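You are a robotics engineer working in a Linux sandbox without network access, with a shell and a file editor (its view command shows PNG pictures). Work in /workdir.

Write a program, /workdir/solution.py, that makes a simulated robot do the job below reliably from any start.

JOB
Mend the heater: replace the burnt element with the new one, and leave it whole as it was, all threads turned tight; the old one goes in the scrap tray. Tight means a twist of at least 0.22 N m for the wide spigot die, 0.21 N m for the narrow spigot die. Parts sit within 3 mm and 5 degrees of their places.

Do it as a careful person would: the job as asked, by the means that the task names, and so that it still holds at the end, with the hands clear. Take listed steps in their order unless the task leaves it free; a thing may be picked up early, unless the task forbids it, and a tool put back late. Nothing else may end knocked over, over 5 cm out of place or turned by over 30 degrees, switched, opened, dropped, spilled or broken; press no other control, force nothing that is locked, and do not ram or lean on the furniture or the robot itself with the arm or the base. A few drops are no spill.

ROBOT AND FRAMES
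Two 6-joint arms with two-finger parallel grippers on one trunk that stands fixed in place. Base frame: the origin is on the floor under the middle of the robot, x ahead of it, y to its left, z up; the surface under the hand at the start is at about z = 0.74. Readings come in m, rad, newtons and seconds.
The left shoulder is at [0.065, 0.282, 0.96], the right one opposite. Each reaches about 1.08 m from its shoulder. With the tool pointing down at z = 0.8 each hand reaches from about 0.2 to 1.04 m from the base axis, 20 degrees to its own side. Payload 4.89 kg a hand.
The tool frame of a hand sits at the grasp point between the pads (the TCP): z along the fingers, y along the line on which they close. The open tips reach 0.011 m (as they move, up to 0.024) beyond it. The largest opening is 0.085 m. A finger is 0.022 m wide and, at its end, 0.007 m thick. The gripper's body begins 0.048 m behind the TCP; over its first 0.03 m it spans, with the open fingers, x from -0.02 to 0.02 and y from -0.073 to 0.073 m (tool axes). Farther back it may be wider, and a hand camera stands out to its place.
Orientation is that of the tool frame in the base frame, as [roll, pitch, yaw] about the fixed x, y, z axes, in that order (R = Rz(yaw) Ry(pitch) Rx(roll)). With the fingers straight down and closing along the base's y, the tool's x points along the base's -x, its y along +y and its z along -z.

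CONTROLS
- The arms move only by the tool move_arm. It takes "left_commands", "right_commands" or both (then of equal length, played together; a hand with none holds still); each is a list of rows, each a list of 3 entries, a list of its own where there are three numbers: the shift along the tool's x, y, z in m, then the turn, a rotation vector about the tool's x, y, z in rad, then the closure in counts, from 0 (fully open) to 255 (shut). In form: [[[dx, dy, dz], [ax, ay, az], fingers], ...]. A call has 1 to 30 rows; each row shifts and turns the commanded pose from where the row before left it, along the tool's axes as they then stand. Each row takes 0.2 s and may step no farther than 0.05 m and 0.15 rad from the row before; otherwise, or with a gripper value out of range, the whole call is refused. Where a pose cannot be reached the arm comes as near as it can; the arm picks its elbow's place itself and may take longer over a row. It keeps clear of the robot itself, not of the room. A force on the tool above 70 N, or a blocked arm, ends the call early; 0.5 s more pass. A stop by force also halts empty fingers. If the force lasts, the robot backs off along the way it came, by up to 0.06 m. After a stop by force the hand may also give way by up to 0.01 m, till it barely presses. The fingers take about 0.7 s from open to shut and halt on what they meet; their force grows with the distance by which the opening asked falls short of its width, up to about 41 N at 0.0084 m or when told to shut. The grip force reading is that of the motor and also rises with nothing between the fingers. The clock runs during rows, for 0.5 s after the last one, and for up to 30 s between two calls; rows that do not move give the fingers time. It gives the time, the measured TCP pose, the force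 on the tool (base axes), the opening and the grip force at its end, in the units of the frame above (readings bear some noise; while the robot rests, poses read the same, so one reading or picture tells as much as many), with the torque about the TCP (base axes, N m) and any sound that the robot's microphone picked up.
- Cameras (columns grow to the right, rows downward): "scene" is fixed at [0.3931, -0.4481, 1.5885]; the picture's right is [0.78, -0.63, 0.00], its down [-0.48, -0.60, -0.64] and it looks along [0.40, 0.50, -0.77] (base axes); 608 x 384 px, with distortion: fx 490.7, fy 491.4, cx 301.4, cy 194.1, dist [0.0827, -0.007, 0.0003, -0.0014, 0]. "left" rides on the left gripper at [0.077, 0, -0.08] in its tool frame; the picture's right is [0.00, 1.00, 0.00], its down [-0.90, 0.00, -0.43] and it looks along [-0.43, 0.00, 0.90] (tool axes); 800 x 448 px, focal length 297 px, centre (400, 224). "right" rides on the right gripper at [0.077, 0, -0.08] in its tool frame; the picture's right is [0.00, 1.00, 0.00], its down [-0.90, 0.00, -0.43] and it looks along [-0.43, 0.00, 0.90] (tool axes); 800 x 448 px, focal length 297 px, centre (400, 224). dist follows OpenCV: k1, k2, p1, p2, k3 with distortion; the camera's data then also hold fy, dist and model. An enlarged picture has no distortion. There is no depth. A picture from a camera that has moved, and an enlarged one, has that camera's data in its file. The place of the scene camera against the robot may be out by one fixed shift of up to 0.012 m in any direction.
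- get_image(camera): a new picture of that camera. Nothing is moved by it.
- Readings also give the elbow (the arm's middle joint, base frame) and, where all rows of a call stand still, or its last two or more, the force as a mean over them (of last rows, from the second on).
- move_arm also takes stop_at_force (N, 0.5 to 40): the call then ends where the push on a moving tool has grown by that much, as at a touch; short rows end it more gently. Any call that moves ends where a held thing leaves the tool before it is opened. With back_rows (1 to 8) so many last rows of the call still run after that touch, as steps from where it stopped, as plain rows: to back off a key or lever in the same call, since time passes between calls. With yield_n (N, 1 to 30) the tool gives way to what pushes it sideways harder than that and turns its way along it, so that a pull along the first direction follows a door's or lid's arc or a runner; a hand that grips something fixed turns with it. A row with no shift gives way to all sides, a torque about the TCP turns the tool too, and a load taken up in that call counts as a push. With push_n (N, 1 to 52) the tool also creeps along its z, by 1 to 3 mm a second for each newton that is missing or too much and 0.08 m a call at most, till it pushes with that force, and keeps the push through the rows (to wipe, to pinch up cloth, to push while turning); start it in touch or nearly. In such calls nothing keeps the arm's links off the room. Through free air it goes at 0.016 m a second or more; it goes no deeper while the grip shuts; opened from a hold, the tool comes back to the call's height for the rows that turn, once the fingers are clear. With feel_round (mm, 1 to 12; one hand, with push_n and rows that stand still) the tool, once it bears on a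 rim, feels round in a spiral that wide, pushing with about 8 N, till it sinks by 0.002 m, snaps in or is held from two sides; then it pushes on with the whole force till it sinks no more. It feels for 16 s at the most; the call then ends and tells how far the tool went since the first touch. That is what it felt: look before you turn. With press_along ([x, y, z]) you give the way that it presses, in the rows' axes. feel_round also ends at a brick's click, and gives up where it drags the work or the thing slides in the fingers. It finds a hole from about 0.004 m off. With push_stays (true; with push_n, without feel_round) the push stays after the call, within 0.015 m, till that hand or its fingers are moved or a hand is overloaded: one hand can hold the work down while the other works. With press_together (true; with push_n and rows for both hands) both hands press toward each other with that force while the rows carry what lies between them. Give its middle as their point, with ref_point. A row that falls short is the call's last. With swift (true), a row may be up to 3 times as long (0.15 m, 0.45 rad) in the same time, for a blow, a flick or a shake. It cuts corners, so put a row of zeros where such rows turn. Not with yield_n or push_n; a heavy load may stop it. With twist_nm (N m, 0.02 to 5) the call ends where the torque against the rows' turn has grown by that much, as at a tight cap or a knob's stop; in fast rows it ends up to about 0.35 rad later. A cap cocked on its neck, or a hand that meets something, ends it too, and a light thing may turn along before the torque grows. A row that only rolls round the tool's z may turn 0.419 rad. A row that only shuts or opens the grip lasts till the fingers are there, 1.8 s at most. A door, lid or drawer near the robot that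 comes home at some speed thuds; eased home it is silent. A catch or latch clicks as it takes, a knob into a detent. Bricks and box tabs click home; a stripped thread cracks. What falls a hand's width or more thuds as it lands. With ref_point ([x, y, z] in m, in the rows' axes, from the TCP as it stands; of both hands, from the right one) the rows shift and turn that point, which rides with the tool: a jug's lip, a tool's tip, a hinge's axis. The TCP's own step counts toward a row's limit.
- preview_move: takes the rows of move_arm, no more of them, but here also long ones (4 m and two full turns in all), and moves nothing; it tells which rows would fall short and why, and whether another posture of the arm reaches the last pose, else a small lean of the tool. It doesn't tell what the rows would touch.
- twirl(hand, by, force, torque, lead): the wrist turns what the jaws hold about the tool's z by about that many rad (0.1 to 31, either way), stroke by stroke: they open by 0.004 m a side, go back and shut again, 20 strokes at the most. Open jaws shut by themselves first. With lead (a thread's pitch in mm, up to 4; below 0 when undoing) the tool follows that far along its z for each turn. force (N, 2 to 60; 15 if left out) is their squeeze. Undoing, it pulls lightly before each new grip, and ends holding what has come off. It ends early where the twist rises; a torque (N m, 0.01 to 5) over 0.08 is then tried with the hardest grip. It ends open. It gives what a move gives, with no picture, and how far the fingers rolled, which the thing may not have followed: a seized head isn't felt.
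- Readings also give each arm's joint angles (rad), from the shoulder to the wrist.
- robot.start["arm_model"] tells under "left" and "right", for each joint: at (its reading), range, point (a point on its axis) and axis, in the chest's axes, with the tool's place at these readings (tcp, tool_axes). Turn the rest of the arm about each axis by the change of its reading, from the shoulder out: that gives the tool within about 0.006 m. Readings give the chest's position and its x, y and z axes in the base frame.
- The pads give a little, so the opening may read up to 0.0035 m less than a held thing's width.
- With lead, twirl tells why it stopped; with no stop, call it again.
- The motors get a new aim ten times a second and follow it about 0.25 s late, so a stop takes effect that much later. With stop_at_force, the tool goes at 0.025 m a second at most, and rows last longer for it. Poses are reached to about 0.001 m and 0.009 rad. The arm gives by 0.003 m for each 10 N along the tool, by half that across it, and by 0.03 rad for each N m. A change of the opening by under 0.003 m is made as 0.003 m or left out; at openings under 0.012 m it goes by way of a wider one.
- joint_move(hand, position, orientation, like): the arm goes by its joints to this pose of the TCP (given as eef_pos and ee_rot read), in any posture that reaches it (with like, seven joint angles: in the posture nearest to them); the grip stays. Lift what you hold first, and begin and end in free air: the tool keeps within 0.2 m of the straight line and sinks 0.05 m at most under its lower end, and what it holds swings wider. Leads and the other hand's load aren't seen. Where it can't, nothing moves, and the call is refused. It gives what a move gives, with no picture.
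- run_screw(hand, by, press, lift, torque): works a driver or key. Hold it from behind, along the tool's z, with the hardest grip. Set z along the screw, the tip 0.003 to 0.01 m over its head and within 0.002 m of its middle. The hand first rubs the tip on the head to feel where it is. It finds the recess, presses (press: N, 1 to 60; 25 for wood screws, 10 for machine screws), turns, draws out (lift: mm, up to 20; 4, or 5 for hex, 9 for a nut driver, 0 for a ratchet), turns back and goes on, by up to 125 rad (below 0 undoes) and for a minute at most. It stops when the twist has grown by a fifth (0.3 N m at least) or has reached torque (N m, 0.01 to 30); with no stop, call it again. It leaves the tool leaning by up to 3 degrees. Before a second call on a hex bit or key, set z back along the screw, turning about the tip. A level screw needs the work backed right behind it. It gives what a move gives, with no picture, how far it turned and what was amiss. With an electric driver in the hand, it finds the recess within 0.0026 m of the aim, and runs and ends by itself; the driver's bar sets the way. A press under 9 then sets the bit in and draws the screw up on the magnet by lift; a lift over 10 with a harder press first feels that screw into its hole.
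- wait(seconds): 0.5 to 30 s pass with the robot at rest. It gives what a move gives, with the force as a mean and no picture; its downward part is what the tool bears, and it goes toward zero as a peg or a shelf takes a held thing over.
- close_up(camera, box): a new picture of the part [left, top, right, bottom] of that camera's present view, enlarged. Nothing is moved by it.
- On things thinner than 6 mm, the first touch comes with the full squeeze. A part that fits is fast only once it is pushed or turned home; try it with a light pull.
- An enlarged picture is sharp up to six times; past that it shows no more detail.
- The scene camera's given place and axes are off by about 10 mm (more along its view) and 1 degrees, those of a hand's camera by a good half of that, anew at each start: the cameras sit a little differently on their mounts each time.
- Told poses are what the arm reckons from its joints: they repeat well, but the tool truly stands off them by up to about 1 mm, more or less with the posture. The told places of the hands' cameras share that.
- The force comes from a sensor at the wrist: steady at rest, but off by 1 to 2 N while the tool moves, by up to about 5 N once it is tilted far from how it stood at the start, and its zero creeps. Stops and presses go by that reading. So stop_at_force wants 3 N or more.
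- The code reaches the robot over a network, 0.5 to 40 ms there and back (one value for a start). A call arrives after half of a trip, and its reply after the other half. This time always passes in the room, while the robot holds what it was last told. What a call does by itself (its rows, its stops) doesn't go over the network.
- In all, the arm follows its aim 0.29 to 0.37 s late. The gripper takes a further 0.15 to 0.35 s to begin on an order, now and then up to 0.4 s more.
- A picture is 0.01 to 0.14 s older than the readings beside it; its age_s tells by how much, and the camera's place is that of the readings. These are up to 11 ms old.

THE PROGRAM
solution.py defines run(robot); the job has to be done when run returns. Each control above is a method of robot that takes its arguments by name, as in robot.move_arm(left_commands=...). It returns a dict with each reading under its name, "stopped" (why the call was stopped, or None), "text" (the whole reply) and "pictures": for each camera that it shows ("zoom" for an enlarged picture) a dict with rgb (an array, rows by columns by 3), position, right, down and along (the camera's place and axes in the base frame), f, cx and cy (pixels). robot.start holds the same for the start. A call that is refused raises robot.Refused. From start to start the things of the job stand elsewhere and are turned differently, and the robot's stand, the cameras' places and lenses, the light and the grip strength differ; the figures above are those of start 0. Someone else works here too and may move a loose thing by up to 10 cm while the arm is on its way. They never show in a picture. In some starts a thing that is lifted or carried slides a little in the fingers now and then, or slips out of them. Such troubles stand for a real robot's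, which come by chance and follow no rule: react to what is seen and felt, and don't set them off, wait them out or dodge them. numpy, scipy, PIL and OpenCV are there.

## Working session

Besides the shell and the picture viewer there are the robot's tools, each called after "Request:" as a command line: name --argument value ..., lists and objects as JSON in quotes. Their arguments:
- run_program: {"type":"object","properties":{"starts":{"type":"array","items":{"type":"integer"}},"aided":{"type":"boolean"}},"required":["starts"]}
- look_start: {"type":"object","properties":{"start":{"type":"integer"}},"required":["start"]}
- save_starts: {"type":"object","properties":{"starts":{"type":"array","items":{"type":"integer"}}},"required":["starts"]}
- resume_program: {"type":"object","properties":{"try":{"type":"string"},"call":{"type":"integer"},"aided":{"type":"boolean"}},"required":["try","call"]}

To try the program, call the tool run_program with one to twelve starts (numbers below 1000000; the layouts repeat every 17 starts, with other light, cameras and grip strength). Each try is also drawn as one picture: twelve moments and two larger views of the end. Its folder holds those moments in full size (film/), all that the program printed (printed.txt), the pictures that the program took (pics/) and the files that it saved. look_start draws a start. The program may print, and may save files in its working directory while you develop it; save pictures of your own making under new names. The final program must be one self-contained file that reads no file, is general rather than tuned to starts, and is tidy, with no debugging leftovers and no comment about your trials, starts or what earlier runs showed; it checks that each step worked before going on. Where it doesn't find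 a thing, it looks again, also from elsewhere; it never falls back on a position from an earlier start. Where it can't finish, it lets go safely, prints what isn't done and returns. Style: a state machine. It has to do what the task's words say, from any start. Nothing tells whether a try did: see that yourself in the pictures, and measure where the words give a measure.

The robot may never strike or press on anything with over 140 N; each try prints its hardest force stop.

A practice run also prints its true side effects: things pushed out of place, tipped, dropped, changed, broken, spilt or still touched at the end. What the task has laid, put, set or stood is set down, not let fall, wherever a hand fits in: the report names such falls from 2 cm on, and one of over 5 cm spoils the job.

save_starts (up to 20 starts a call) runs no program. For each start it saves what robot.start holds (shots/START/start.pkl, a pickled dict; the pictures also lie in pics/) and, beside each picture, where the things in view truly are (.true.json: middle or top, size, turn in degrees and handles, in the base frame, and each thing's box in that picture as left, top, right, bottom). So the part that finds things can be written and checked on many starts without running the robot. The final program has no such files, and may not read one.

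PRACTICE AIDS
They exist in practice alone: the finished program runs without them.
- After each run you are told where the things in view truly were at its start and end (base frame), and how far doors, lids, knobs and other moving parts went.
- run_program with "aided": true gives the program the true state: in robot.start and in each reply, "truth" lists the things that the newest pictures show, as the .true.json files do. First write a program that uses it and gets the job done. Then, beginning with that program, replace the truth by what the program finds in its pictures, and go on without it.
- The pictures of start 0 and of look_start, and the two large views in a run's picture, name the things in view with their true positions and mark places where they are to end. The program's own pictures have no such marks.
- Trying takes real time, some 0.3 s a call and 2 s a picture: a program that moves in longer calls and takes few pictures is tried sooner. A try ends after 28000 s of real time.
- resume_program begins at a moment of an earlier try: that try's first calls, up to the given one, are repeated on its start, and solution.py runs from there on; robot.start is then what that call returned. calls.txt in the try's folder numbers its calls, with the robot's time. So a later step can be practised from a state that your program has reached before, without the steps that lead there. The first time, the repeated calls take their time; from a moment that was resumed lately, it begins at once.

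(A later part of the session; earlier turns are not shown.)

```bash
cd /workdir/dev; sed -n 1,400p p6_job.py
```

```text
# ---------------------------------------------------------------- the job

THREAD_PITCH = 1.25 * MM
THREAD_TURNS = 4
RUNNING_TWIST = 0.25
TIGHT_TWIST = 0.33
PAD_GIVE = 0.6 * MM
HOLD_DOWN_FORCE = 38
CLIP_FORCE = 52
CLEAR_HEIGHT = TABLE_LEVEL + 0.13
HEATER_LEVEL = TABLE_LEVEL + BOARD_THICKNESS + FIXTURE_HEIGHT
MOST_TROUBLES = 25
MOST_REPEATS = 8
MOST_MOVES = 60

# How much too high or low a thing may seem to a camera whose mount is not yet known.
FALSE_LEVELS = [pose(Z * z * MM) for z in range(-20, 21, 5)]

State = enum.Enum("State", """SURVEY CALIBRATE FIND_LEAFLET TAKE_STOCK CHOOSE PLAN MAKE_ROOM PUSH SIGHT AIM TAKE
    UNSCREW UNCLIP LIFT SET_DOWN SEAT SCREW TIGHTEN CLIP VERIFY CHECK RECOVER FIND_FALLEN GIVE_UP END""")
Goal = enum.Enum("Goal", "MAT TRAY HEATER")


class Job:
    """The state machine. Each state is a method that returns the next state or raises Trouble.

    One part at a time is taken to a goal: the mat, the scrap tray or its seat on the heater.
    """

    def __init__(self, robot):
        self.left, self.right = self.arms = [Arm(robot, "left"), Arm(robot, "right")]
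        self.bench = Bench(self.arms)
        self.arm = self.right
        self.part = self.goal = self.grasp = self.place = None
        self.sighted = False
        self.moves = 0
        self.troubles = collections.Counter()
        self.failures = collections.Counter()
        self.zero = self.zero_twist = 0.0

    def run(self, state=State.SURVEY):
        while state is not State.END:
            note_state(self, state)  #DEV
            try:
                state = getattr(self, state.name.lower())()
            except (Trouble, self.arm.robot.Refused) as trouble:
                print(f"{state.name}: {trouble}")
                state = self.after(trouble)

    def after(self, trouble):
        self.troubles[str(trouble)] += 1
        if self.grasp:
            self.failures[self.manner(self.arm, self.grasp)] += 1
        hopeless = sum(self.troubles.values()) >= MOST_TROUBLES or self.troubles[str(trouble)] >= MOST_REPEATS
        return State.GIVE_UP if hopeless else State.RECOVER

    # -- looking

    def other(self, arm):
        return self.left if arm is self.right else self.right

    def arms_for(self, point):
        """Both arms, the handier one for this point first."""
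        return sorted(self.arms, key=lambda arm: np.linalg.norm(arm.pivots[0] - point) - 0.1 * (arm is self.arm))

    def send_to_rest(self, arm):
        if distance(arm.tool, arm.rest) > 0.03:
            self.bench.travel(arm, arm.rest)

    def go(self, arm, goal):
        self.send_to_rest(self.other(arm))
        self.bench.travel(arm, goal)

    def look_from(self, arm, tool, target, points=None):
        """Takes a picture from this tool pose or, if that cannot be had, from one drawn back."""
        self.send_to_rest(self.other(arm))
        self.bench.travel(arm, self.bench.vantage(arm, tool, target))
        return arm.picture(points)

    def look_closely(self, arm, thing, T, tool):
        """Two enlarged views, side by side, from above a thing at pose T, with the yaw of the tool pose."""
        corners = thing.corners(T)
        low, high = corners.min(0), corners.max(0)
        top = np.array([*(low + high)[:2] / 2, high[2]])
        above = pose(top + Z * (0.045 + 0.3 * np.linalg.norm(high - low)), facing_down(lean_and_yaw(tool)[1]))
        aside = above[:3, 1] * math.copysign(0.04, above[:3, 1] @ (arm.pivots[0] - top))
        return [self.look_from(arm, moved(above, shift), top, corners) for shift in (aside, 0)]

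    def measure(self, arm, thing, tool):
        """Measures a loose thing where it should be. If it is seen not to be there, it counts as lost."""
        views = self.look_closely(arm, thing, thing.pose, tool)
        fit = self.bench.fit_loose(views, thing, thing.pose)
        if fit:
            thing.find(fit.pose)
        elif any(self.bench.is_in_sight(view, thing) for view in views):
            thing.lose()
        return thing.pose is not None

    def measure_heater(self, arm, tool):
        bench, heater = self.bench, self.bench.heater
        view = self.look_from(arm, tool, np.array([*tool[:2, 3], heater.pose[2, 3]]), heater.corners())
        guess = flat_pose(*heater.pose[:2, 3], arm.heater_level, heading(heater.pose))
        fit = (bench.fit([view], heater, (guess, IN_FIXTURE), reach=3 * MM)
               or bench.spot([view], heater, guess[:3, 3], 0.03, IN_FIXTURE))
        if fit is None:
            raise Trouble("the heater does not look as it should")
        bench.update_heater(fit.pose)

    def sightings(self, thing):
        """Looks for a loose thing, first where it was lost, then all over the bench; yields what may be it."""
        bench = self.bench
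        spots = list(apply(bench.heater.pose, [(-0.25, -0.03, 0), (-0.25, -0.17, 0), (0, 0.1, 0), (0.25, -0.03, 0),
                                               (-0.25, 0.14, 0), (0.25, 0.14, 0), (0, -0.12, 0)]))
        was_lost = thing.last_pose is not None
        if was_lost:
            spots.insert(0, thing.corners(thing.last_pose).mean(0))
        for x, y, _ in spots:
            spot, views = np.array([x, y, bench.mat_level]), []
            arm = self.arms_for(spot)[0]
            arm.set_gap(GAPS[-1])
            for yaw in np.radians((0, 80, -80)):
                try:
                    views.append(self.look_from(arm, pose(spot + Z * 0.18, facing_down(yaw)), spot))
                except Trouble:
                    continue
                yield arm, bench.spot(views[-1:], thing, spot, 0.22, lies=thing.rests())
            if was_lost and views and thing in bench.parts:
                yield arm, bench.spot(views, thing, spot, 0.1, lies=thing.tumbles())

    def hunt(self, thing):
        """Finds a loose thing: each sighting gets a close look, till one leaves no doubt."""
        best = None
        for arm, fit in self.sightings(thing):
            try:
                fit = fit and self.bench.fit_loose(self.look_closely(arm, thing, fit.pose, arm.tool), thing, fit.pose)
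            except Trouble:
                continue
            if fit and (best is None or fit.quality > best.quality):
                best = fit
            if best and best.quality > SURE_FIT:
                break
        if best is None:
            raise Trouble(f"the {thing.name} is not to be found")
        thing.find(best.pose)

    # -- getting to know the bench

    def survey(self):
        """Finds the heater. The board lies round it, and the leaflet stands behind the board."""
        bench, heater = self.bench, self.bench.heater
        heater.yaws = ANY_YAW
        for view in self.overviews():
            fit = bench.spot([view], heater, (0.75, 0, HEATER_LEVEL), 0.4, ROUGH, FALSE_LEVELS[1::3])
            if fit is None:
                continue
            centre = fit.pose[:3, 3]
            over = pose((centre[0] - 0.08, centre[1], 1.06), DOWN)
            view = self.look_from(self.right, over, centre, apply(fit.pose, heater.shape.corners * 1.3))
            fit = bench.spot([view], heater, (*centre[:2], HEATER_LEVEL), 0.05, ROUGH, FALSE_LEVELS)
            if fit and fit.quality > SURE_FIT:
                yaw = heading(fit.pose)
                heater.yaws = (yaw - 0.06, yaw + 0.06)
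                bench.update_heater(flat_pose(*fit.pose[:2, 3], HEATER_LEVEL, yaw))
                behind = flat_pose(0, BOARD[0, 1] - 0.015, TABLE_LEVEL - HEATER_LEVEL, -math.pi / 2)
                bench.leaflet.pose = heater.pose @ behind
                return State.CALIBRATE
        raise Trouble("the heater is not to be found")

    def overviews(self):
        for arm in self.arms[::-1]:
            yield arm.picture()
        for arm, x, y in ((self.right, 0.65, -0.1), (self.left, 0.72, 0.15), (self.right, 0.5, 0)):
            self.go(arm, pose((x, y, 1.08), rot(Y, -0.2) @ DOWN))
            yield arm.picture()

    def calibrate(self):
        """Finds how each hand's camera really sits, from views of the heater and a touch on it."""
        for arm in self.arms:
            if arm.heater_level is None:
                self.calibrate_arm(arm)
        return State.FIND_LEAFLET

    def calibrate_arm(self, arm):
        bench, heater = self.bench, self.bench.heater
        arm.set_gap(GAPS[-1])
        views, sightings = [], []
        for_a_change = sum(self.troubles.values()) % 4 * 7
        for along, yaw, height in ((0, 90, 95), (-0.045, 0, 140), (0.045, 0, 95), (0, 0, 52), (0, -90, 75)):
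            target = apply(heater.pose, (along, 0, 0.03))
            tool = pose(target + Z * (height + for_a_change) * MM, facing_down(math.radians(yaw)))
            view = self.look_from(arm, tool, target, heater.corners())
            fit = bench.spot([view], heater, heater.pose[:3, 3], 0.04, ROUGH, FALSE_LEVELS)
            if fit and fit.quality > SURE_FIT:
                views.append(bench.view_for(view, heater))
                sightings.append(view.project(heater.corners(fit.pose)))
        if len(views) < 3:
            raise Trouble(f"the {arm.side} camera does not make out the heater")
        bench.update_heater(reconcile(heater, heater.pose, views, sightings).pose)
        level = self.feel_heater_level(arm)
        fit = reconcile(heater, moved(heater.pose, Z * (level - heater.pose[2, 3])), views, sightings)
        note_calibration(arm, views, heater, fit)  #DEV
        arm.mount_error, arm.heater_level = fit.mount_error, level
        bench.update_heater(fit.pose)

    def feel_heater_level(self, arm):
        expected = fingertips_on(arm, self.bench.shield if arm is self.right else self.bench.narrow)
        arm.bear_down(7, self.touch(arm, expected))
        level = self.bench.heater.pose[2, 3] + arm.position[2] - expected[2, 3] + PAD_GIVE
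        arm.shift(Z * 0.02)
        arm.set_gap(GAPS[-1])
        return level

    def touch(self, arm, tool):
        """Comes down with shut fingers till they bear near this pose. Returns the force's zero."""
        over = moved(tool, Z * 0.014)
        if arm.position[2] < over[2, 3]:
            arm.shift(Z * (over[2, 3] - arm.position[2]))
        arm.set_gap(0)
        self.bench.travel(arm, over)
        arm.settle(over)
        zero, arm.has_heard_snap = arm.force[2], False
        if not arm.lower(tool[2, 3] - 0.012, 0.024):
            raise Trouble(f"the {arm.side} hand has felt nothing")
        return zero

    def find_leaflet(self):
        """Measures where the leaflet stands, since the hands must keep off it."""
        bench, arm, leaflet = self.bench, self.right, self.bench.leaflet
        foot, back = leaflet.pose[:3, 3], heading(leaflet.pose)
        leaflet.yaws = (back - 0.14, back + 0.14)
        for aside in (-0.04, 0.04, -0.12):
            self.go(arm, pose((foot[0] - 0.24, foot[1] + aside, 1.05), rot(Y, -0.55) @ DOWN))
            fit = bench.spot([arm.picture()], leaflet, foot, 0.1, ROUGH)
            if fit:
                leaflet.find(flat_pose(*fit.pose[:2, 3], foot[2], heading(fit.pose)))
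                break
        return State.TAKE_STOCK

    def take_stock(self):
        for thing in [self.bench.tray] + self.bench.parts:
            if thing.pose is None:
                self.hunt(thing)
        return State.CHOOSE

    # -- choosing a move

    def choose(self):
        """Parts come off from the top down and go on from the bottom up; strays are cleared away first."""
        bench = self.bench
        to_do = [part for part in bench.parts if not part.finished]
        self.moves += 1
        if self.moves > MOST_MOVES:
            return State.GIVE_UP
        if not to_do:
            return State.CHECK
        self.sighted = False
        for part in to_do:
            if not part.mounted and bench.is_on_seat(part, part.pose, part.stands_proud):
                bench.mark(part, mounted=True)
                if part is to_do[0] and part is not bench.burnt:
                    self.part, self.goal = part, Goal.HEATER
                    return State.PLAN if part.threaded else State.CLIP if part is bench.shield else State.VERIFY
        strays = [part for part in to_do if not part.mounted and not bench.lies_well(part)]
        strays.sort(key=lambda part: (not bench.is_covered(part), part is self.part))
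        in_the_way = [part for part in to_do if part.mounted] + strays
        self.part = in_the_way[-1] if in_the_way else to_do[0]
        self.goal = Goal.TRAY if self.part is bench.burnt else Goal.MAT if in_the_way else Goal.HEATER
        return State.PLAN

    def destinations(self):
        """Goals with their places: the part's own goal, and failing that the mat."""
        bench, part = self.bench, self.part
        if self.goal is not Goal.MAT:
            yield self.goal, bench.tray_spots(part) if self.goal is Goal.TRAY else [bench.seat_of(part)]
        for lie in part.lies():
            yield Goal.MAT, list(bench.free_spots(part, lie))

    def manner(self, arm, grasp):
        return self.part, arm, grasp.lean, grasp.yaw

    def suits(self, arm, grasp, goal):
        """Whether the part can be taken in this way, for what is then to be done with it."""
        bench, part = self.bench, self.part
        if (part.mounted or goal is Goal.HEATER) and (grasp.cost > MAKESHIFT_COST or part.threaded and grasp.lean):
            return False
        if part.threaded and part.fastened and not bench.closes_across_heater(part.pose @ grasp.tool):
            return False
        if part is bench.shield and part.mounted:
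            helping = apply(hold_down_pose(bench.heater), arm.body(0).points)
            if clearance(helping, arm.body(grasp.opening).solids_at(part.pose @ grasp.tool)) < 0.012:
                return False
        return bench.can_work(arm, part, part.pose, grasp) and part.meets_pads(grasp)

    def find_way(self):
        """Looks for a hand, a grasp and a place that all go together; what has failed twice comes later."""
        bench, part = self.bench, self.part

        def cost(option):
            arm, grasp = option
            return grasp.cost + 25 * (arm.side != part.side) + 50 * (self.failures[self.manner(arm, grasp)] // 2)

        options, suits = sorted(itertools.product(self.arms, part.grasps), key=cost), {}
        for goal, places in self.destinations():
            for n, (arm, grasp) in enumerate(options):
                if (n, goal) not in suits:
                    suits[n, goal] = self.suits(arm, grasp, goal)
                place = self.first_workable(arm, grasp, places) if suits[n, goal] else None
                if place is not None:
                    self.sighted &= arm is self.arm
                    self.arm, self.grasp, self.goal, self.place = arm, grasp, goal, place
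                    return True
        return False

    def first_workable(self, arm, grasp, places):
        return next((place for place in places if self.bench.can_work(arm, self.part, place, grasp)), None)

    def plan(self):
        if not self.find_way():
            return State.MAKE_ROOM
        return State.AIM if self.sighted or self.goal is Goal.MAT else State.SIGHT

    def make_room(self):
        """No hand can get at the part. Its loose neighbours are carried off; failing that it is pushed."""
        bench, part = self.bench, self.part
        if part is bench.burnt and bench.is_in_tray(part):
            part.finished = True
            return State.CHOOSE
        bench.shunned = part.shape.solids_at(part.pose)
        for neighbour in bench.neighbours(part):
            self.part, self.goal = neighbour, Goal.MAT
            if not bench.is_covered(neighbour) and self.find_way():
                return State.AIM
        self.part, bench.shunned = part, []
        if part.mounted:
            raise Trouble(f"no hand can take the {part.name}")
        return State.PUSH

    def push(self):
        """Slides the part into the open with the shut fingertips."""
        bench, part = self.bench, self.part
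        for shift, arm in itertools.product(bench.ways_out(part), self.arms_for(part.pose[:3, 3])):
            start = bench.pushing_start(arm, part, shift)
            if start is not None:
                break
        else:
            part.lose()
            raise Trouble(f"no hand can get at the {part.name}")
        self.arm = arm
        arm.set_gap(0)
        self.go(arm, moved(start, Z * 0.04))
        if not arm.lower(start[2, 3], 0.01):
            arm.shift(shift * 1.1, step=4 * MM, stop_at_force=8)
            part.pose = moved(part.pose, arm.position - start[:3, 3])
            arm.shift(-unit(shift) * 4 * MM)
        part.lose()
        self.clear_hands()
        return State.FIND_FALLEN

    def sight(self):
        """Looks at the place while the hand is still empty."""
        bench, arm = self.bench, self.arm
        arm.set_gap(GAPS[-1])
        tool = moved(bench.lifted(self.part, self.place) @ self.grasp.tool, Z * 0.02)
        if self.goal is Goal.HEATER:
            self.measure_heater(arm, tool)
        elif not self.measure(arm, bench.tray, pose(rotation=DOWN)):
            return State.TAKE_STOCK
        self.sighted = True
        return State.PLAN

    # -- taking a part

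    def aim(self):
        """A last look at the part before the fingers go round it."""
        arm, part = self.arm, self.part
        arm.set_gap(self.grasp.opening)
        tool = part.pose @ self.grasp.tool
        if part.mounted:
            self.measure_heater(arm, moved(tool, Z * 0.05))
        elif not self.measure(arm, part, tool):
            raise Trouble(f"the {part.name} is not where it was")
        if not self.suits(arm, self.grasp, self.goal):
            raise Trouble(f"the {part.name} cannot be taken as planned")
        return State.TAKE

    def take(self):
        bench, arm, part, grasp = self.bench, self.arm, self.part, self.grasp
        tool = part.pose @ grasp.tool
        before = tool @ pose(-Z * grasp.backing)
        bench.travel(arm, before)
        arm.settle(before)
        if not part.mounted and self.see_in_place(4 * MM) is None:
            part.lose()
            raise Trouble(f"the {part.name} is not before the fingers")
        if arm.approach(tool[:3, 3], 0.004) and distance(arm.tool, tool) > 3 * MM:
            raise Trouble(f"the fingers have met something on their way to the {part.name}")
        arm.settle(tool)
        self.grip_at(0)
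```

```bash
cd /workdir/dev; sed -n 400,900p p6_job.py
```

```text
        self.grip_at(0)
        if abs(arm.gap - grasp.width) > 4 * MM:
            raise Trouble(f"the fingers have not got the {part.name}")
        gripped = part.pose if part.mounted else self.see_in_place(6 * MM)
        if gripped is None:
            raise Trouble(f"the {part.name} does not sit right in the fingers")
        part.pose, arm.grip = gripped, inverse(arm.tool) @ gripped
        if part.mounted and part.threaded:
            return State.SCREW if self.goal is Goal.HEATER else State.UNSCREW
        return State.UNCLIP if part.mounted and part is bench.shield else State.LIFT

    def see_in_place(self, leeway):
        """The pose of the part that is being taken, or None if it is seen to be no longer about where it was."""
        part, pivot = self.part, self.grasp.tool
        view = self.arm.picture(part.corners())
        if not self.bench.is_in_sight(view, part):
            return part.pose
        tries = (part.pose, BETWEEN_PADS), (part.pose, ASKEW)
        fit = self.bench.fit_gripped(view, part, *tries, reach=5 * MM, pivot=pivot)
        return fit.pose if fit and distance(fit.pose @ pivot, part.pose @ pivot) < leeway else None

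    def grip_at(self, gap):
        """Notes what the wrist's sensor reads with free fingers, then closes them."""
        self.zero, self.zero_twist = self.arm.force[2], self.arm.torque[2]
        self.arm.set_gap(gap)

    @property
    def twist(self):
        return self.arm.torque[2] - self.zero_twist

    def regrip(self, roll, axis, gap):
        """Opens, rolls the wrist, centres the hand on a die's axis and grips again."""
        arm = self.arm
        arm.set_gap(self.grasp.width + 0.01)
        arm.roll(roll)
        arm.settle(pose((*axis[:2], arm.position[2]), facing_down(lean_and_yaw(arm.tool)[1])))
        self.grip_at(gap)

    def comes_free(self):
        """Tries a light pull; if more than the part's own weight hangs on, gives way again."""
        arm = self.arm
        arm.shift(Z * 3.5 * MM, step=1.5 * MM)
        note('free?', self.zero - arm.force[2])  #DEV
        if self.zero - arm.force[2] < 3.6:
            return True
        arm.shift(-Z * 3.5 * MM, step=1.5 * MM)
        return False

    def unscrew(self):
        arm, part = self.arm, self.part
        turns = 0
        for _ in range(9):
            stroke = arm.room_to_roll(-1)
            if arm.roll(-stroke, THREAD_PITCH) or abs(self.twist) > RUNNING_TWIST:
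                raise Trouble(f"the {part.name} does not turn")
            note('stroke', stroke, self.twist)  #DEV
            turns += stroke / (2 * math.pi)
            if (turns > THREAD_TURNS + 0.1 or not part.fastened) and self.comes_free():
                return State.LIFT
            self.regrip(arm.room_to_roll(1), part.pose[:3, 3], 0)
        raise Trouble(f"the {part.name} does not come off its thread")

    def unclip(self):
        """One hand holds the heater down beside the shield while the other pulls the shield off."""
        arm, helper = self.arm, self.other(self.arm)
        helper.bear_down(HOLD_DOWN_FORCE, self.touch(helper, hold_down_pose(self.bench.heater)))
        start = arm.position[2]
        for _ in range(18):
            arm.shift(Z * 2 * MM, step=1 * MM)
            note('pull', arm.position, arm.force, arm.gap, arm.text)  #DEV
            if arm.position[2] > start + 7 * MM and self.zero - arm.force[2] < 3:
                break
        else:
            raise Trouble("the heat shield does not come off")
        helper.shift(Z * 0.04, step=8 * MM)
        self.send_to_rest(helper)
        return State.LIFT

    def lift(self):
        bench, arm, part = self.bench, self.arm, self.part
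        if not self.comes_free():
            raise Trouble(f"the {part.name} is stuck")
        level = bench.carry_level(part, part.pose)
        arm.held = part
        bench.mark(part, mounted=False)
        self.raise_to(level)
        if not self.see_grip():
            raise Trouble(f"the {part.name} cannot be made out in the fingers")
        self.raise_to(level)
        return State.SEAT if self.goal is Goal.HEATER else State.SET_DOWN

    def raise_to(self, level):
        arm = self.arm
        rise = level - self.part.corners(arm.tool @ arm.grip)[:, 2].min()
        if rise > 1.5 * MM:
            arm.shift(Z * rise, step=8 * MM)

    def see_grip(self):
        """Sees how the part sits in the fingers by now. Returns whether it could be made out."""
        bench, arm, part = self.bench, self.arm, self.part
        guess, pivot = arm.tool @ arm.grip, inverse(arm.grip)
        view = arm.picture(part.corners(guess))
        fit = bench.fit_gripped(view, part, (guess, IN_GRIP), (guess, SLID), reach=3 * MM, pivot=pivot)
        if fit is None or fit.quality < SURE_FIT:
            slides = [(arm.tool @ slide @ arm.grip, SLID) for slide in slides_in_fingers()]
            fit = bench.fit([view], part, (guess, IN_GRIP), *slides, pivot=pivot)
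        if fit:
            arm.grip = inverse(arm.tool) @ fit.pose
        return fit is not None

    # -- putting a part

    def carry_over(self, place):
        """Brings the part over a place. Returns whether it could be made out there."""
        arm, over = self.arm, self.bench.lifted(self.part, place)
        self.bench.travel(arm, over @ inverse(arm.grip))
        seen = self.see_grip()
        arm.settle(over @ inverse(arm.grip))
        return seen

    def let_go(self):
        self.arm.let_go(self.grasp.opening)
        self.arm.shift(-self.arm.tool[:3, 2] * self.grasp.backing)

    def set_down(self):
        bench, arm, part = self.bench, self.arm, self.part
        seen = self.carry_over(self.place)
        height = (self.place @ inverse(arm.grip))[2, 3]
        if not arm.lower(height - 0.016, 0.022):
            raise Trouble(f"the {part.name} has met no ground")
        if seen and arm.position[2] > height + 6 * MM:
            bench.shunned += part.shape.solids_at(self.place)
            raise Trouble(f"something lies under the {part.name}")
        part.pose = self.place
        self.let_go()
        return State.VERIFY

    def seat(self):
        bench, arm, part = self.bench, self.arm, self.part
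        place = bench.seat_of(part)
        if part.threaded:
            place = place @ flat_pose(0, 0, 0, heading(arm.tool @ arm.grip))
        if not self.carry_over(place):
            raise Trouble(f"the {part.name} cannot be made out in the fingers")
        if part.threaded and np.abs(apply(arm.grip, [(0, 0, 0), (0, 0, 0.03)])[:, :2]).max() > 1.5 * MM:
            raise Trouble(f"the {part.name} has shifted in the fingers")
        height = (place @ inverse(arm.grip))[2, 3] + part.stands_proud
        zero, arm.has_heard_snap = arm.force[2], False
        aim = arm.tool  #DEV
        arm.lower(height - 3 * MM, 0.03)
        note('seat', (arm.position[2] - height) / MM, arm.force)  #DEV
        if arm.position[2] > height + 1.2 * MM:
            arm.bear_down(8, zero)
            note('bore', (arm.position[2] - height) / MM, arm.force)  #DEV
        for _ in range(4):
            if arm.position[2] > height + 1.2 * MM:
                arm.feel_round()
                note('felt', (arm.position[2] - height) / MM, (arm.position - aim[:3, 3]) @ place[:3, :3] / MM, arm.force, arm.text)  #DEV
        if arm.position[2] > height + 1.2 * MM:
            if part is bench.plate:
                bench.new.finished = False  # It may ride up under the plate, so it is put in anew.
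            raise Trouble(f"the {part.name} does not go onto its seat")
        arm.held = None
        bench.mark(part, mounted=True, fastened=part is bench.shield and arm.has_heard_snap)
        if part.threaded:
            return State.SCREW
        self.let_go()
        return State.CLIP if part is bench.shield and not part.fastened else State.VERIFY

    def screw(self):
        """Runs the die down its thread, the last half turn slowly, till it begins to bear."""
        arm, part = self.arm, self.part
        arm.shift(-Z * 1 * MM)
        axis, angle, brisk = arm.position.copy(), 0.0, (THREAD_TURNS - 0.5) * 2 * math.pi
        while angle < brisk + 4 * math.pi:
            if arm.room_to_roll(1) < 0.3:
                self.regrip(-arm.room_to_roll(-1), axis, self.grasp.width - 2.5 * MM)
            wrist = arm.wrist
            if angle < brisk - 0.2:
                stopped = arm.roll(min(arm.room_to_roll(1), brisk - angle), THREAD_PITCH, twist_nm=0.15)
            else:
                stopped = arm.roll(min(arm.room_to_roll(1), 1.8), THREAD_PITCH, step=0.06, twist_nm=0.1)
            angle += abs(arm.wrist - wrist)
            note('screw', angle, arm.position, arm.force, arm.torque, arm.wrist, arm.text[:60])  #DEV
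            if stopped or abs(self.twist) > 0.12:
                self.bench.mark(part, mounted=True, fastened=True)
                return State.TIGHTEN
        raise Trouble(f"the {part.name} does not take its thread")

    def tighten(self):
        """Grips the die hard across the heater, and turns it by small steps till the twist is ample."""
        arm = self.arm
        for _ in range(6):
            askew = (lean_and_yaw(arm.tool)[1] - heading(self.bench.heater.pose)) % math.pi
            rolls = [roll for roll in askew + math.pi * np.arange(-2, 2)
                     if -arm.room_to_roll(-1) < roll < arm.room_to_roll(1) - 0.9]
            self.regrip(min(rolls, key=abs), arm.position.copy(), 0)
            for _ in range(30):
                note('tighten', arm.wrist, self.twist)  #DEV
                if self.twist > TIGHT_TWIST:
                    self.let_go()
                    return State.VERIFY
                arm.roll(0.028 if self.twist < 0.24 else 0.014)
        raise Trouble(f"the {self.part.name} does not get tight")

    def clip(self):
        """Presses the shield home with shut fingertips."""
        arm = self.arm = self.right
        self.send_to_rest(self.left)
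        arm.bear_down(CLIP_FORCE, self.touch(arm, fingertips_on(arm, self.part)))
        note('clip', arm.has_heard_snap, arm.position, arm.force, arm.text)  #DEV
        arm.shift(Z * 0.04, step=8 * MM)
        arm.set_gap(GAPS[-1])
        if not arm.has_heard_snap:
            raise Trouble("the heat shield has not snapped home")
        self.bench.mark(self.part, mounted=True, fastened=True)
        return State.VERIFY

    def is_seated(self):
        """Whether the part is seen on its seat. In case of doubt the heater, which may have shifted, is measured."""
        bench, arm, part = self.bench, self.arm, self.part
        views = self.look_closely(arm, part, part.pose, arm.tool)
        for doubted in (False, True):
            if doubted:
                with contextlib.suppress(Trouble):
                    self.measure_heater(arm, arm.tool)
            fit = bench.fit(views, part, (part.pose, ON_SEAT))
            if fit and bench.is_on_seat(part, fit.pose):
                return True
        return False

    def verify(self):
        """Sees whether the part is where it was meant to go."""
        bench, arm, part = self.bench, self.arm, self.part
        if self.goal is Goal.HEATER:
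            if not self.is_seated():
                if not part.fastened:
                    bench.mark(part, mounted=False)
                    self.measure(arm, part, arm.tool)
                raise Trouble(f"the {part.name} does not sit on its seat")
            part.finished = True
        elif self.measure(arm, part, arm.tool) and self.goal is Goal.TRAY:
            part.finished = self.measure(arm, bench.tray, arm.tool) and bench.is_in_tray(part)
        return State.TAKE_STOCK

    # -- ending

    def check(self):
        """A last look into the tray and at the whole heater, then the hands withdraw."""
        bench, arm = self.bench, self.right
        arm.set_gap(GAPS[-1])
        if not all(self.measure(arm, thing, arm.rest) for thing in (bench.tray, bench.burnt)):
            return State.TAKE_STOCK
        if not bench.is_in_tray(bench.burnt):
            bench.burnt.finished = False
            return State.CHOOSE
        self.measure_heater(arm, pose(bench.heater.pose[:3, 3] + Z * 0.125, DOWN))
        for arm in self.arms:
            self.send_to_rest(arm)
        print("The heater is mended.")
        return State.END

    def recover(self):
        """Frees the hands. A part that is still held goes to the mat; one that has fallen is looked for."""
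        bench, arm, part = self.bench, self.arm, self.part
        arm.wait()
        if arm.has_lost_part:
            part.pose, arm.held = arm.tool @ arm.grip, None
            part.lose()
            self.clear_hands()
            return State.FIND_FALLEN
        if arm.held:
            part.pose = arm.tool @ arm.grip
            self.raise_to(bench.carry_level(part, part.pose))
            self.grasp, self.goal = self.grasp._replace(tool=inverse(arm.grip)), Goal.MAT
            for _, places in self.destinations():
                self.place = self.first_workable(arm, self.grasp, places)
                if self.place is not None:
                    return State.SET_DOWN
            return State.GIVE_UP
        self.clear_hands()
        return State.SURVEY if any(arm.heater_level is None for arm in self.arms) else State.TAKE_STOCK

    def find_fallen(self):
        """Finds a part that has fallen or slid, and measures anew what it may have knocked."""
        self.hunt(self.part)
        for neighbour in self.bench.neighbours(self.part):
            arm = self.arms_for(neighbour.pose[:3, 3])[0]
            arm.set_gap(GAPS[-1])
            self.measure(arm, neighbour, arm.rest)
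        return State.TAKE_STOCK

    def clear_hands(self):
        if not self.arm.is_shut:
            self.arm.let_go(self.arm.gap + 9 * MM)
        for arm in (self.other(self.arm), self.arm):
            if arm.position[2] < CLEAR_HEIGHT:
                arm.shift(Z * (CLEAR_HEIGHT - arm.position[2]))

    def give_up(self):
        """Lowers what is held till it bears, lets go and withdraws."""
        try:
            if self.arm.held:
                self.arm.held = None
                self.arm.lower(TABLE_LEVEL, 0.1)
            self.clear_hands()
            for arm in self.arms:
                self.send_to_rest(arm)
        except (Trouble, self.arm.robot.Refused) as trouble:
            print(trouble)
        print("Not done:", ", ".join(part.name for part in self.bench.parts if not part.finished) or "the last check")
        return State.END


def fingertips_on(arm, part):
    """The tool pose that puts the shut fingertips on the middle of a part's top, on their edge if it must lean."""
    for lean in np.radians((0, 5, 10, 15)):
        R, touching = rot(Y, -lean) @ DOWN, (FINGER_HALF_WIDTH * (lean > 0), 0, tip_reach(0))
        tool = pose(apply(part.pose, Z * part.size[2]) - R @ touching, R)
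        if arm.reaches(moved(tool, Z * 0.05)):
            break
    return tool


def hold_down_pose(heater):
    """The tool pose, slanting away from the shield, that puts a fingertip's edge on the plate beside it."""
    slant = heater.pose[:3, :3] @ rot(Y, math.radians(35)) @ facing_down(math.pi)
    return pose(apply(heater.pose, (-0.014, 0, 0.024)) - slant @ (FINGER_HALF_WIDTH, 0, tip_reach(0)), slant)


def reconcile(thing, guess, views, sightings):
    """Fits the thing's pose, at the level of the guess, and the camera's mount to all sightings at once."""
    spread = np.array((0.02, 0.02, 1e-5, 1e-5, 1e-5, 0.1) + MOUNT)

    def misses(x):
        corners = thing.corners(guess @ nudge(x[:6] * spread[:6]))
        mount_error = nudge(x[6:] * spread[6:])
        return np.concatenate([(view.project(corners, view.told @ mount_error) - seen).ravel() / 10
                               for view, seen in zip(views, sightings)] + [x])

    x = least_squares(misses, np.zeros(12), loss="soft_l1").x * spread
    for view in views:
        view.camera = view.told @ nudge(x[6:])
    fit = Fit(thing.shape, guess @ nudge(x[:6]), views, IN_FIXTURE, 2 * MM, mount_spread=MOUNT)
    if fit.quality < SURE_FIT:
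        raise Trouble(f"the views of the {thing.name} disagree")
    return fit


def run(robot):
    Job(robot).run()
```

```bash
cd /workdir/dev; cat p4_arm.py
```

```text
# ---------------------------------------------------------------- an arm

def lean_and_yaw(T):
    """Splits a tool's orientation into its lean from straight down and its yaw before leaning."""
    lean = swing(-Z, T[:3, 2])
    return lean, heading(rot(lean, -1) @ T[:3, :3] @ DOWN)


def even_steps(count):
    """Fractions of a way, with a soft start and end, no step of which exceeds 1 / count."""
    speeds = np.ones(max(1, math.ceil(count))) if count <= 1 else np.r_[0.5, np.ones(math.ceil(count - 1)), 0.5]
    return np.cumsum(speeds) / speeds.sum()


class Arm:
    def __init__(self, robot, side):
        self.robot, self.side = robot, side
        start, model = robot.start, robot.start["arm_model"][side]
        chest = pose(start["chest position"], np.array(start["chest axes"]).T)
        self.home = np.array(model["at"])
        self.limits = np.array(model["range"])
        self.pivots = apply(chest, model["point"])
        self.axes = np.array(model["axis"]) @ chest[:3, :3].T
        self.home_tool = chest @ pose(model["tcp"], np.array(model["tool_axes"]).T)
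        self.wrist_sense = np.sign(self.axes[-1] @ self.home_tool[:3, 2])
        self.rest = pose((0.52, math.copysign(0.36, self.pivots[0, 1]), 1.03), DOWN)
        self.has_heard_snap = False
        self.read(start)
        self.closure = 0
        self.first_picture = start["pictures"][side]
        self.mount = inverse(self.tool) @ camera_pose(self.first_picture)
        self.mount_error = ORIGIN
        self.heater_level = None
        self.held = None
        self.grip = None

    def read(self, reply):
        def get(name):
            return np.array(reply[f"{self.side}_{name}"], float)

        self.tool = pose(get("eef_pos"), Rotation.from_euler("xyz", get("ee_rot")).as_matrix())
        self.force, self.torque = get("contact_force"), get("ft_torque")
        self.gap, self.wrist = float(get("finger_gap")), get("joint angles")[-1]
        self.has_heard_snap |= "snap" in reply["text"].partition("heard:")[2].partition("\n")[0]
        self.text = reply["text"]  #DEV

    @property
    def position(self):
        return self.tool[:3, 3]

    @property
    def is_shut(self):
        return self.gap < 6 * MM

    @property
    def has_lost_part(self):
        return self.held is not None and self.is_shut

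    # -- reach

    def chain(self, joints):
        """The tool's pose at these joint angles, with a point on each joint's axis and the axes."""
        T, pivots, axes = ORIGIN, [], []
        for pivot, axis, angle in zip(self.pivots, self.axes, joints - self.home):
            pivots.append(apply(T, pivot))
            axes.append(T[:3, :3] @ axis)
            T = T @ turned(ORIGIN, rot(axis, angle), pivot)
        return T @ self.home_tool, np.array(pivots), np.array(axes)

    def joints_for(self, goal):
        """The joint angles for a tool pose, or None where it is out of comfortable reach."""
        joints = self.home.copy()
        for _ in range(40):
            T, pivots, axes = self.chain(joints)
            miss = np.r_[goal[:3, 3] - T[:3, 3], rotvec(goal[:3, :3] @ T[:3, :3].T)]
            if np.linalg.norm(miss) < 1e-4:
                joints[-1] = wrap(joints[-1])
                spare = np.minimum(joints - self.limits[:, 0], self.limits[:, 1] - joints)
                return joints if (spare[self.axes.any(1)] > 0.11).all() else None
            J = np.c_[np.cross(axes, T[:3, 3] - pivots), axes].T
            step = J.T @ np.linalg.solve(J @ J.T + 1e-5 * np.eye(6), miss)
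            joints += step / max(1.0, np.abs(step[:-1]).max() / 0.4)
        return None

    def reaches(self, goal, solids=()):
        """Whether the tool can have this pose while elbow and wrist keep off the solids."""
        joints = self.joints_for(goal)
        return joints is not None and clearance(self.chain(joints)[1][-4:-1], solids) > 0.085

    def way_to(self, start, goal, wrist, wrist_then):
        """The poses between two poses as a function of the fraction, and the angle turned."""
        (lean, yaw), (lean_then, yaw_then) = lean_and_yaw(start), lean_and_yaw(goal)
        by_wrist = -self.wrist_sense * (wrist_then - wrist)
        turn = by_wrist + wrap(yaw_then - yaw - by_wrist)

        def between(s):
            R = rot(lean + s * (lean_then - lean), 1) @ facing_down(yaw + s * turn)
            return pose(start[:3, 3] + s * (goal[:3, 3] - start[:3, 3]), R)

        return between, abs(turn) + np.linalg.norm(lean_then - lean)

    def path_through(self, stops):
        """Poses a row apart from the tool's pose through the stops, or None if one is out of reach."""
        step, turn_step = (0.025, 0.12) if self.held else (0.045, 0.145)
        path, wrist = [self.tool], self.wrist
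        for stop in stops:
            joints = self.joints_for(stop)
            if joints is None:
                return None
            between, angle = self.way_to(path[-1], stop, wrist, joints[-1])
            count = max(distance(path[-1], stop) / step, angle / turn_step)
            if count > 0.01:
                path += [between(s) for s in even_steps(count)]
            wrist = joints[-1]
        return path

    def body(self, gap=None):
        return hand_shape(round((self.gap if gap is None else gap) / MM))

    def outline(self):
        """Points of the hand and of what it holds, in the tool frame."""
        points = self.body().points[::2]
        if self.held:
            points = np.vstack([points, apply(self.grip, self.held.outline)])
        return points

    # -- moves

    def send(self, steps, **options):
        """Plays rows, given as 6-vectors. Returns whether the robot ended them early."""
        rows = [[[float(v) for v in s[:3]], [float(v) for v in s[3:]], self.closure] for s in steps]
        for first in range(0, len(rows), 30):
            reply = self.robot.move_arm(**{f"{self.side}_commands": rows[first:first + 30]}, **options)
            self.read(reply)
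            if self.has_lost_part:
                raise Trouble(f"the {self.held.name} has slipped out of the fingers")
            if reply["stopped"]:
                return True
        return False

    def wait(self):
        self.read(self.robot.wait(seconds=1))

    def follow(self, path):
        if self.send([offset(a, b) for a, b in zip(path, path[1:])] + [np.zeros(6)]):
            raise Trouble(f"the {self.side} hand was stopped on its way")
        if distance(self.tool, path[-1]) > 0.012:
            raise Trouble(f"the {self.side} hand has not arrived")

    def line_to(self, goal, step):
        """Rows for a short straight way."""
        miss = offset(self.tool, goal)
        count = max(np.linalg.norm(miss[:3]) / step, np.linalg.norm(miss[3:]) / (4 * step))
        path = [self.tool] + [self.tool @ nudge(miss * s) for s in even_steps(count)]
        return [offset(a, b) for a, b in zip(path, path[1:])]

    def settle(self, goal):
        """Brings the tool exactly to a pose close by."""
        for _ in range(3):
            miss = offset(self.tool, goal)
            if np.linalg.norm(miss[:3]) < 0.25 * MM and np.linalg.norm(miss[3:]) < 0.003:
                return
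            self.send(self.line_to(goal, 0.012))

    def shift(self, vector, step=0.012, **options):
        count = max(1, math.ceil(np.linalg.norm(vector) / step))
        return self.send([np.r_[self.tool[:3, :3].T @ vector / count, 0, 0, 0]] * count, **options)

    def approach(self, point, slowly):
        """Moves the tool to a point, the last stretch slowly. Returns whether it met something."""
        way = (point - self.position) @ self.tool[:3, :3]
        length = np.linalg.norm(way)
        slowly = min(slowly, length)
        steps = []
        for stretch, step in ((length - slowly, 4.5 * MM), (slowly, 1.2 * MM)):
            count = math.ceil(stretch / step)
            steps += [np.r_[unit(way) * stretch / count, 0, 0, 0] for _ in range(count)]
        return self.send(steps, stop_at_force=4)

    def lower(self, height, slowly):
        return self.approach(np.array([*self.position[:2], height]), slowly)

    def bear_down(self, force, zero):
        """Presses down step by step, till the force is reached or something snaps home."""
        for _ in range(14):
            missing = force - (self.force[2] - zero)
            if missing < 1.5 or self.has_heard_snap:
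                break
            self.shift(-Z * min(missing * 0.45 * MM, 4 * MM), step=2 * MM)

    def feel_round(self):
        """Lets a part that bears on a rim feel round for its hole and sink in."""
        down = [float(v) for v in -self.tool[2, :3]]
        self.send([np.zeros(6)] * 3, push_n=8, feel_round=3, press_along=down)

    def room_to_roll(self, direction):
        """How far the wrist can still roll about the tool's z in this direction."""
        return self.limits[-1, 1] - 0.1 - direction * self.wrist_sense * self.wrist

    def roll(self, angle, pitch=0.0, step=0.41, **options):
        count = max(1, math.ceil(abs(angle) / step))
        return self.send([np.array([0, 0, pitch / (2 * math.pi), 0, 0, 1]) * angle / count] * count, **options)

    def set_gap(self, gap):
        closure = round(float(np.interp(gap, GAPS, CLOSURES)))
        if closure != self.closure:
            self.closure = closure
            self.send([np.zeros(6)])

    def let_go(self, gap):
        self.held = None
        self.set_gap(gap)

    # -- pictures

    def picture(self, points=None):
        """A view of the hand's camera; with points, enlarged to show just them."""
        if points is None:
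            picture = self.robot.get_image(camera=self.side)["pictures"][self.side]
        else:
            picture = self.robot.close_up(camera=self.side, box=self.frame_for(points))["pictures"]["zoom"]
        return self.view_of(picture)

    def view_of(self, picture):
        return View(picture, self.mount_error, self.body().solids_at(self.tool)[:6])

    def frame_for(self, points):
        plain = self.first_picture
        size = np.array(plain["rgb"].shape[1::-1], float)
        local = apply(inverse(self.tool @ self.mount @ self.mount_error), points)
        pixels = local[:, :2] / np.maximum(local[:, 2:], 0.02) * plain["f"] + (plain["cx"], plain["cy"])
        low, high = np.clip(pixels.min(0), 0, size), np.clip(pixels.max(0), 0, size)
        frame = size * np.clip(((high - low + 36) / size).max(), 0.25, 1.0)
        corner = np.clip((low + high - frame) / 2, 0, size - frame)
        return [round(v) for v in (*corner, *(corner + frame))]
```

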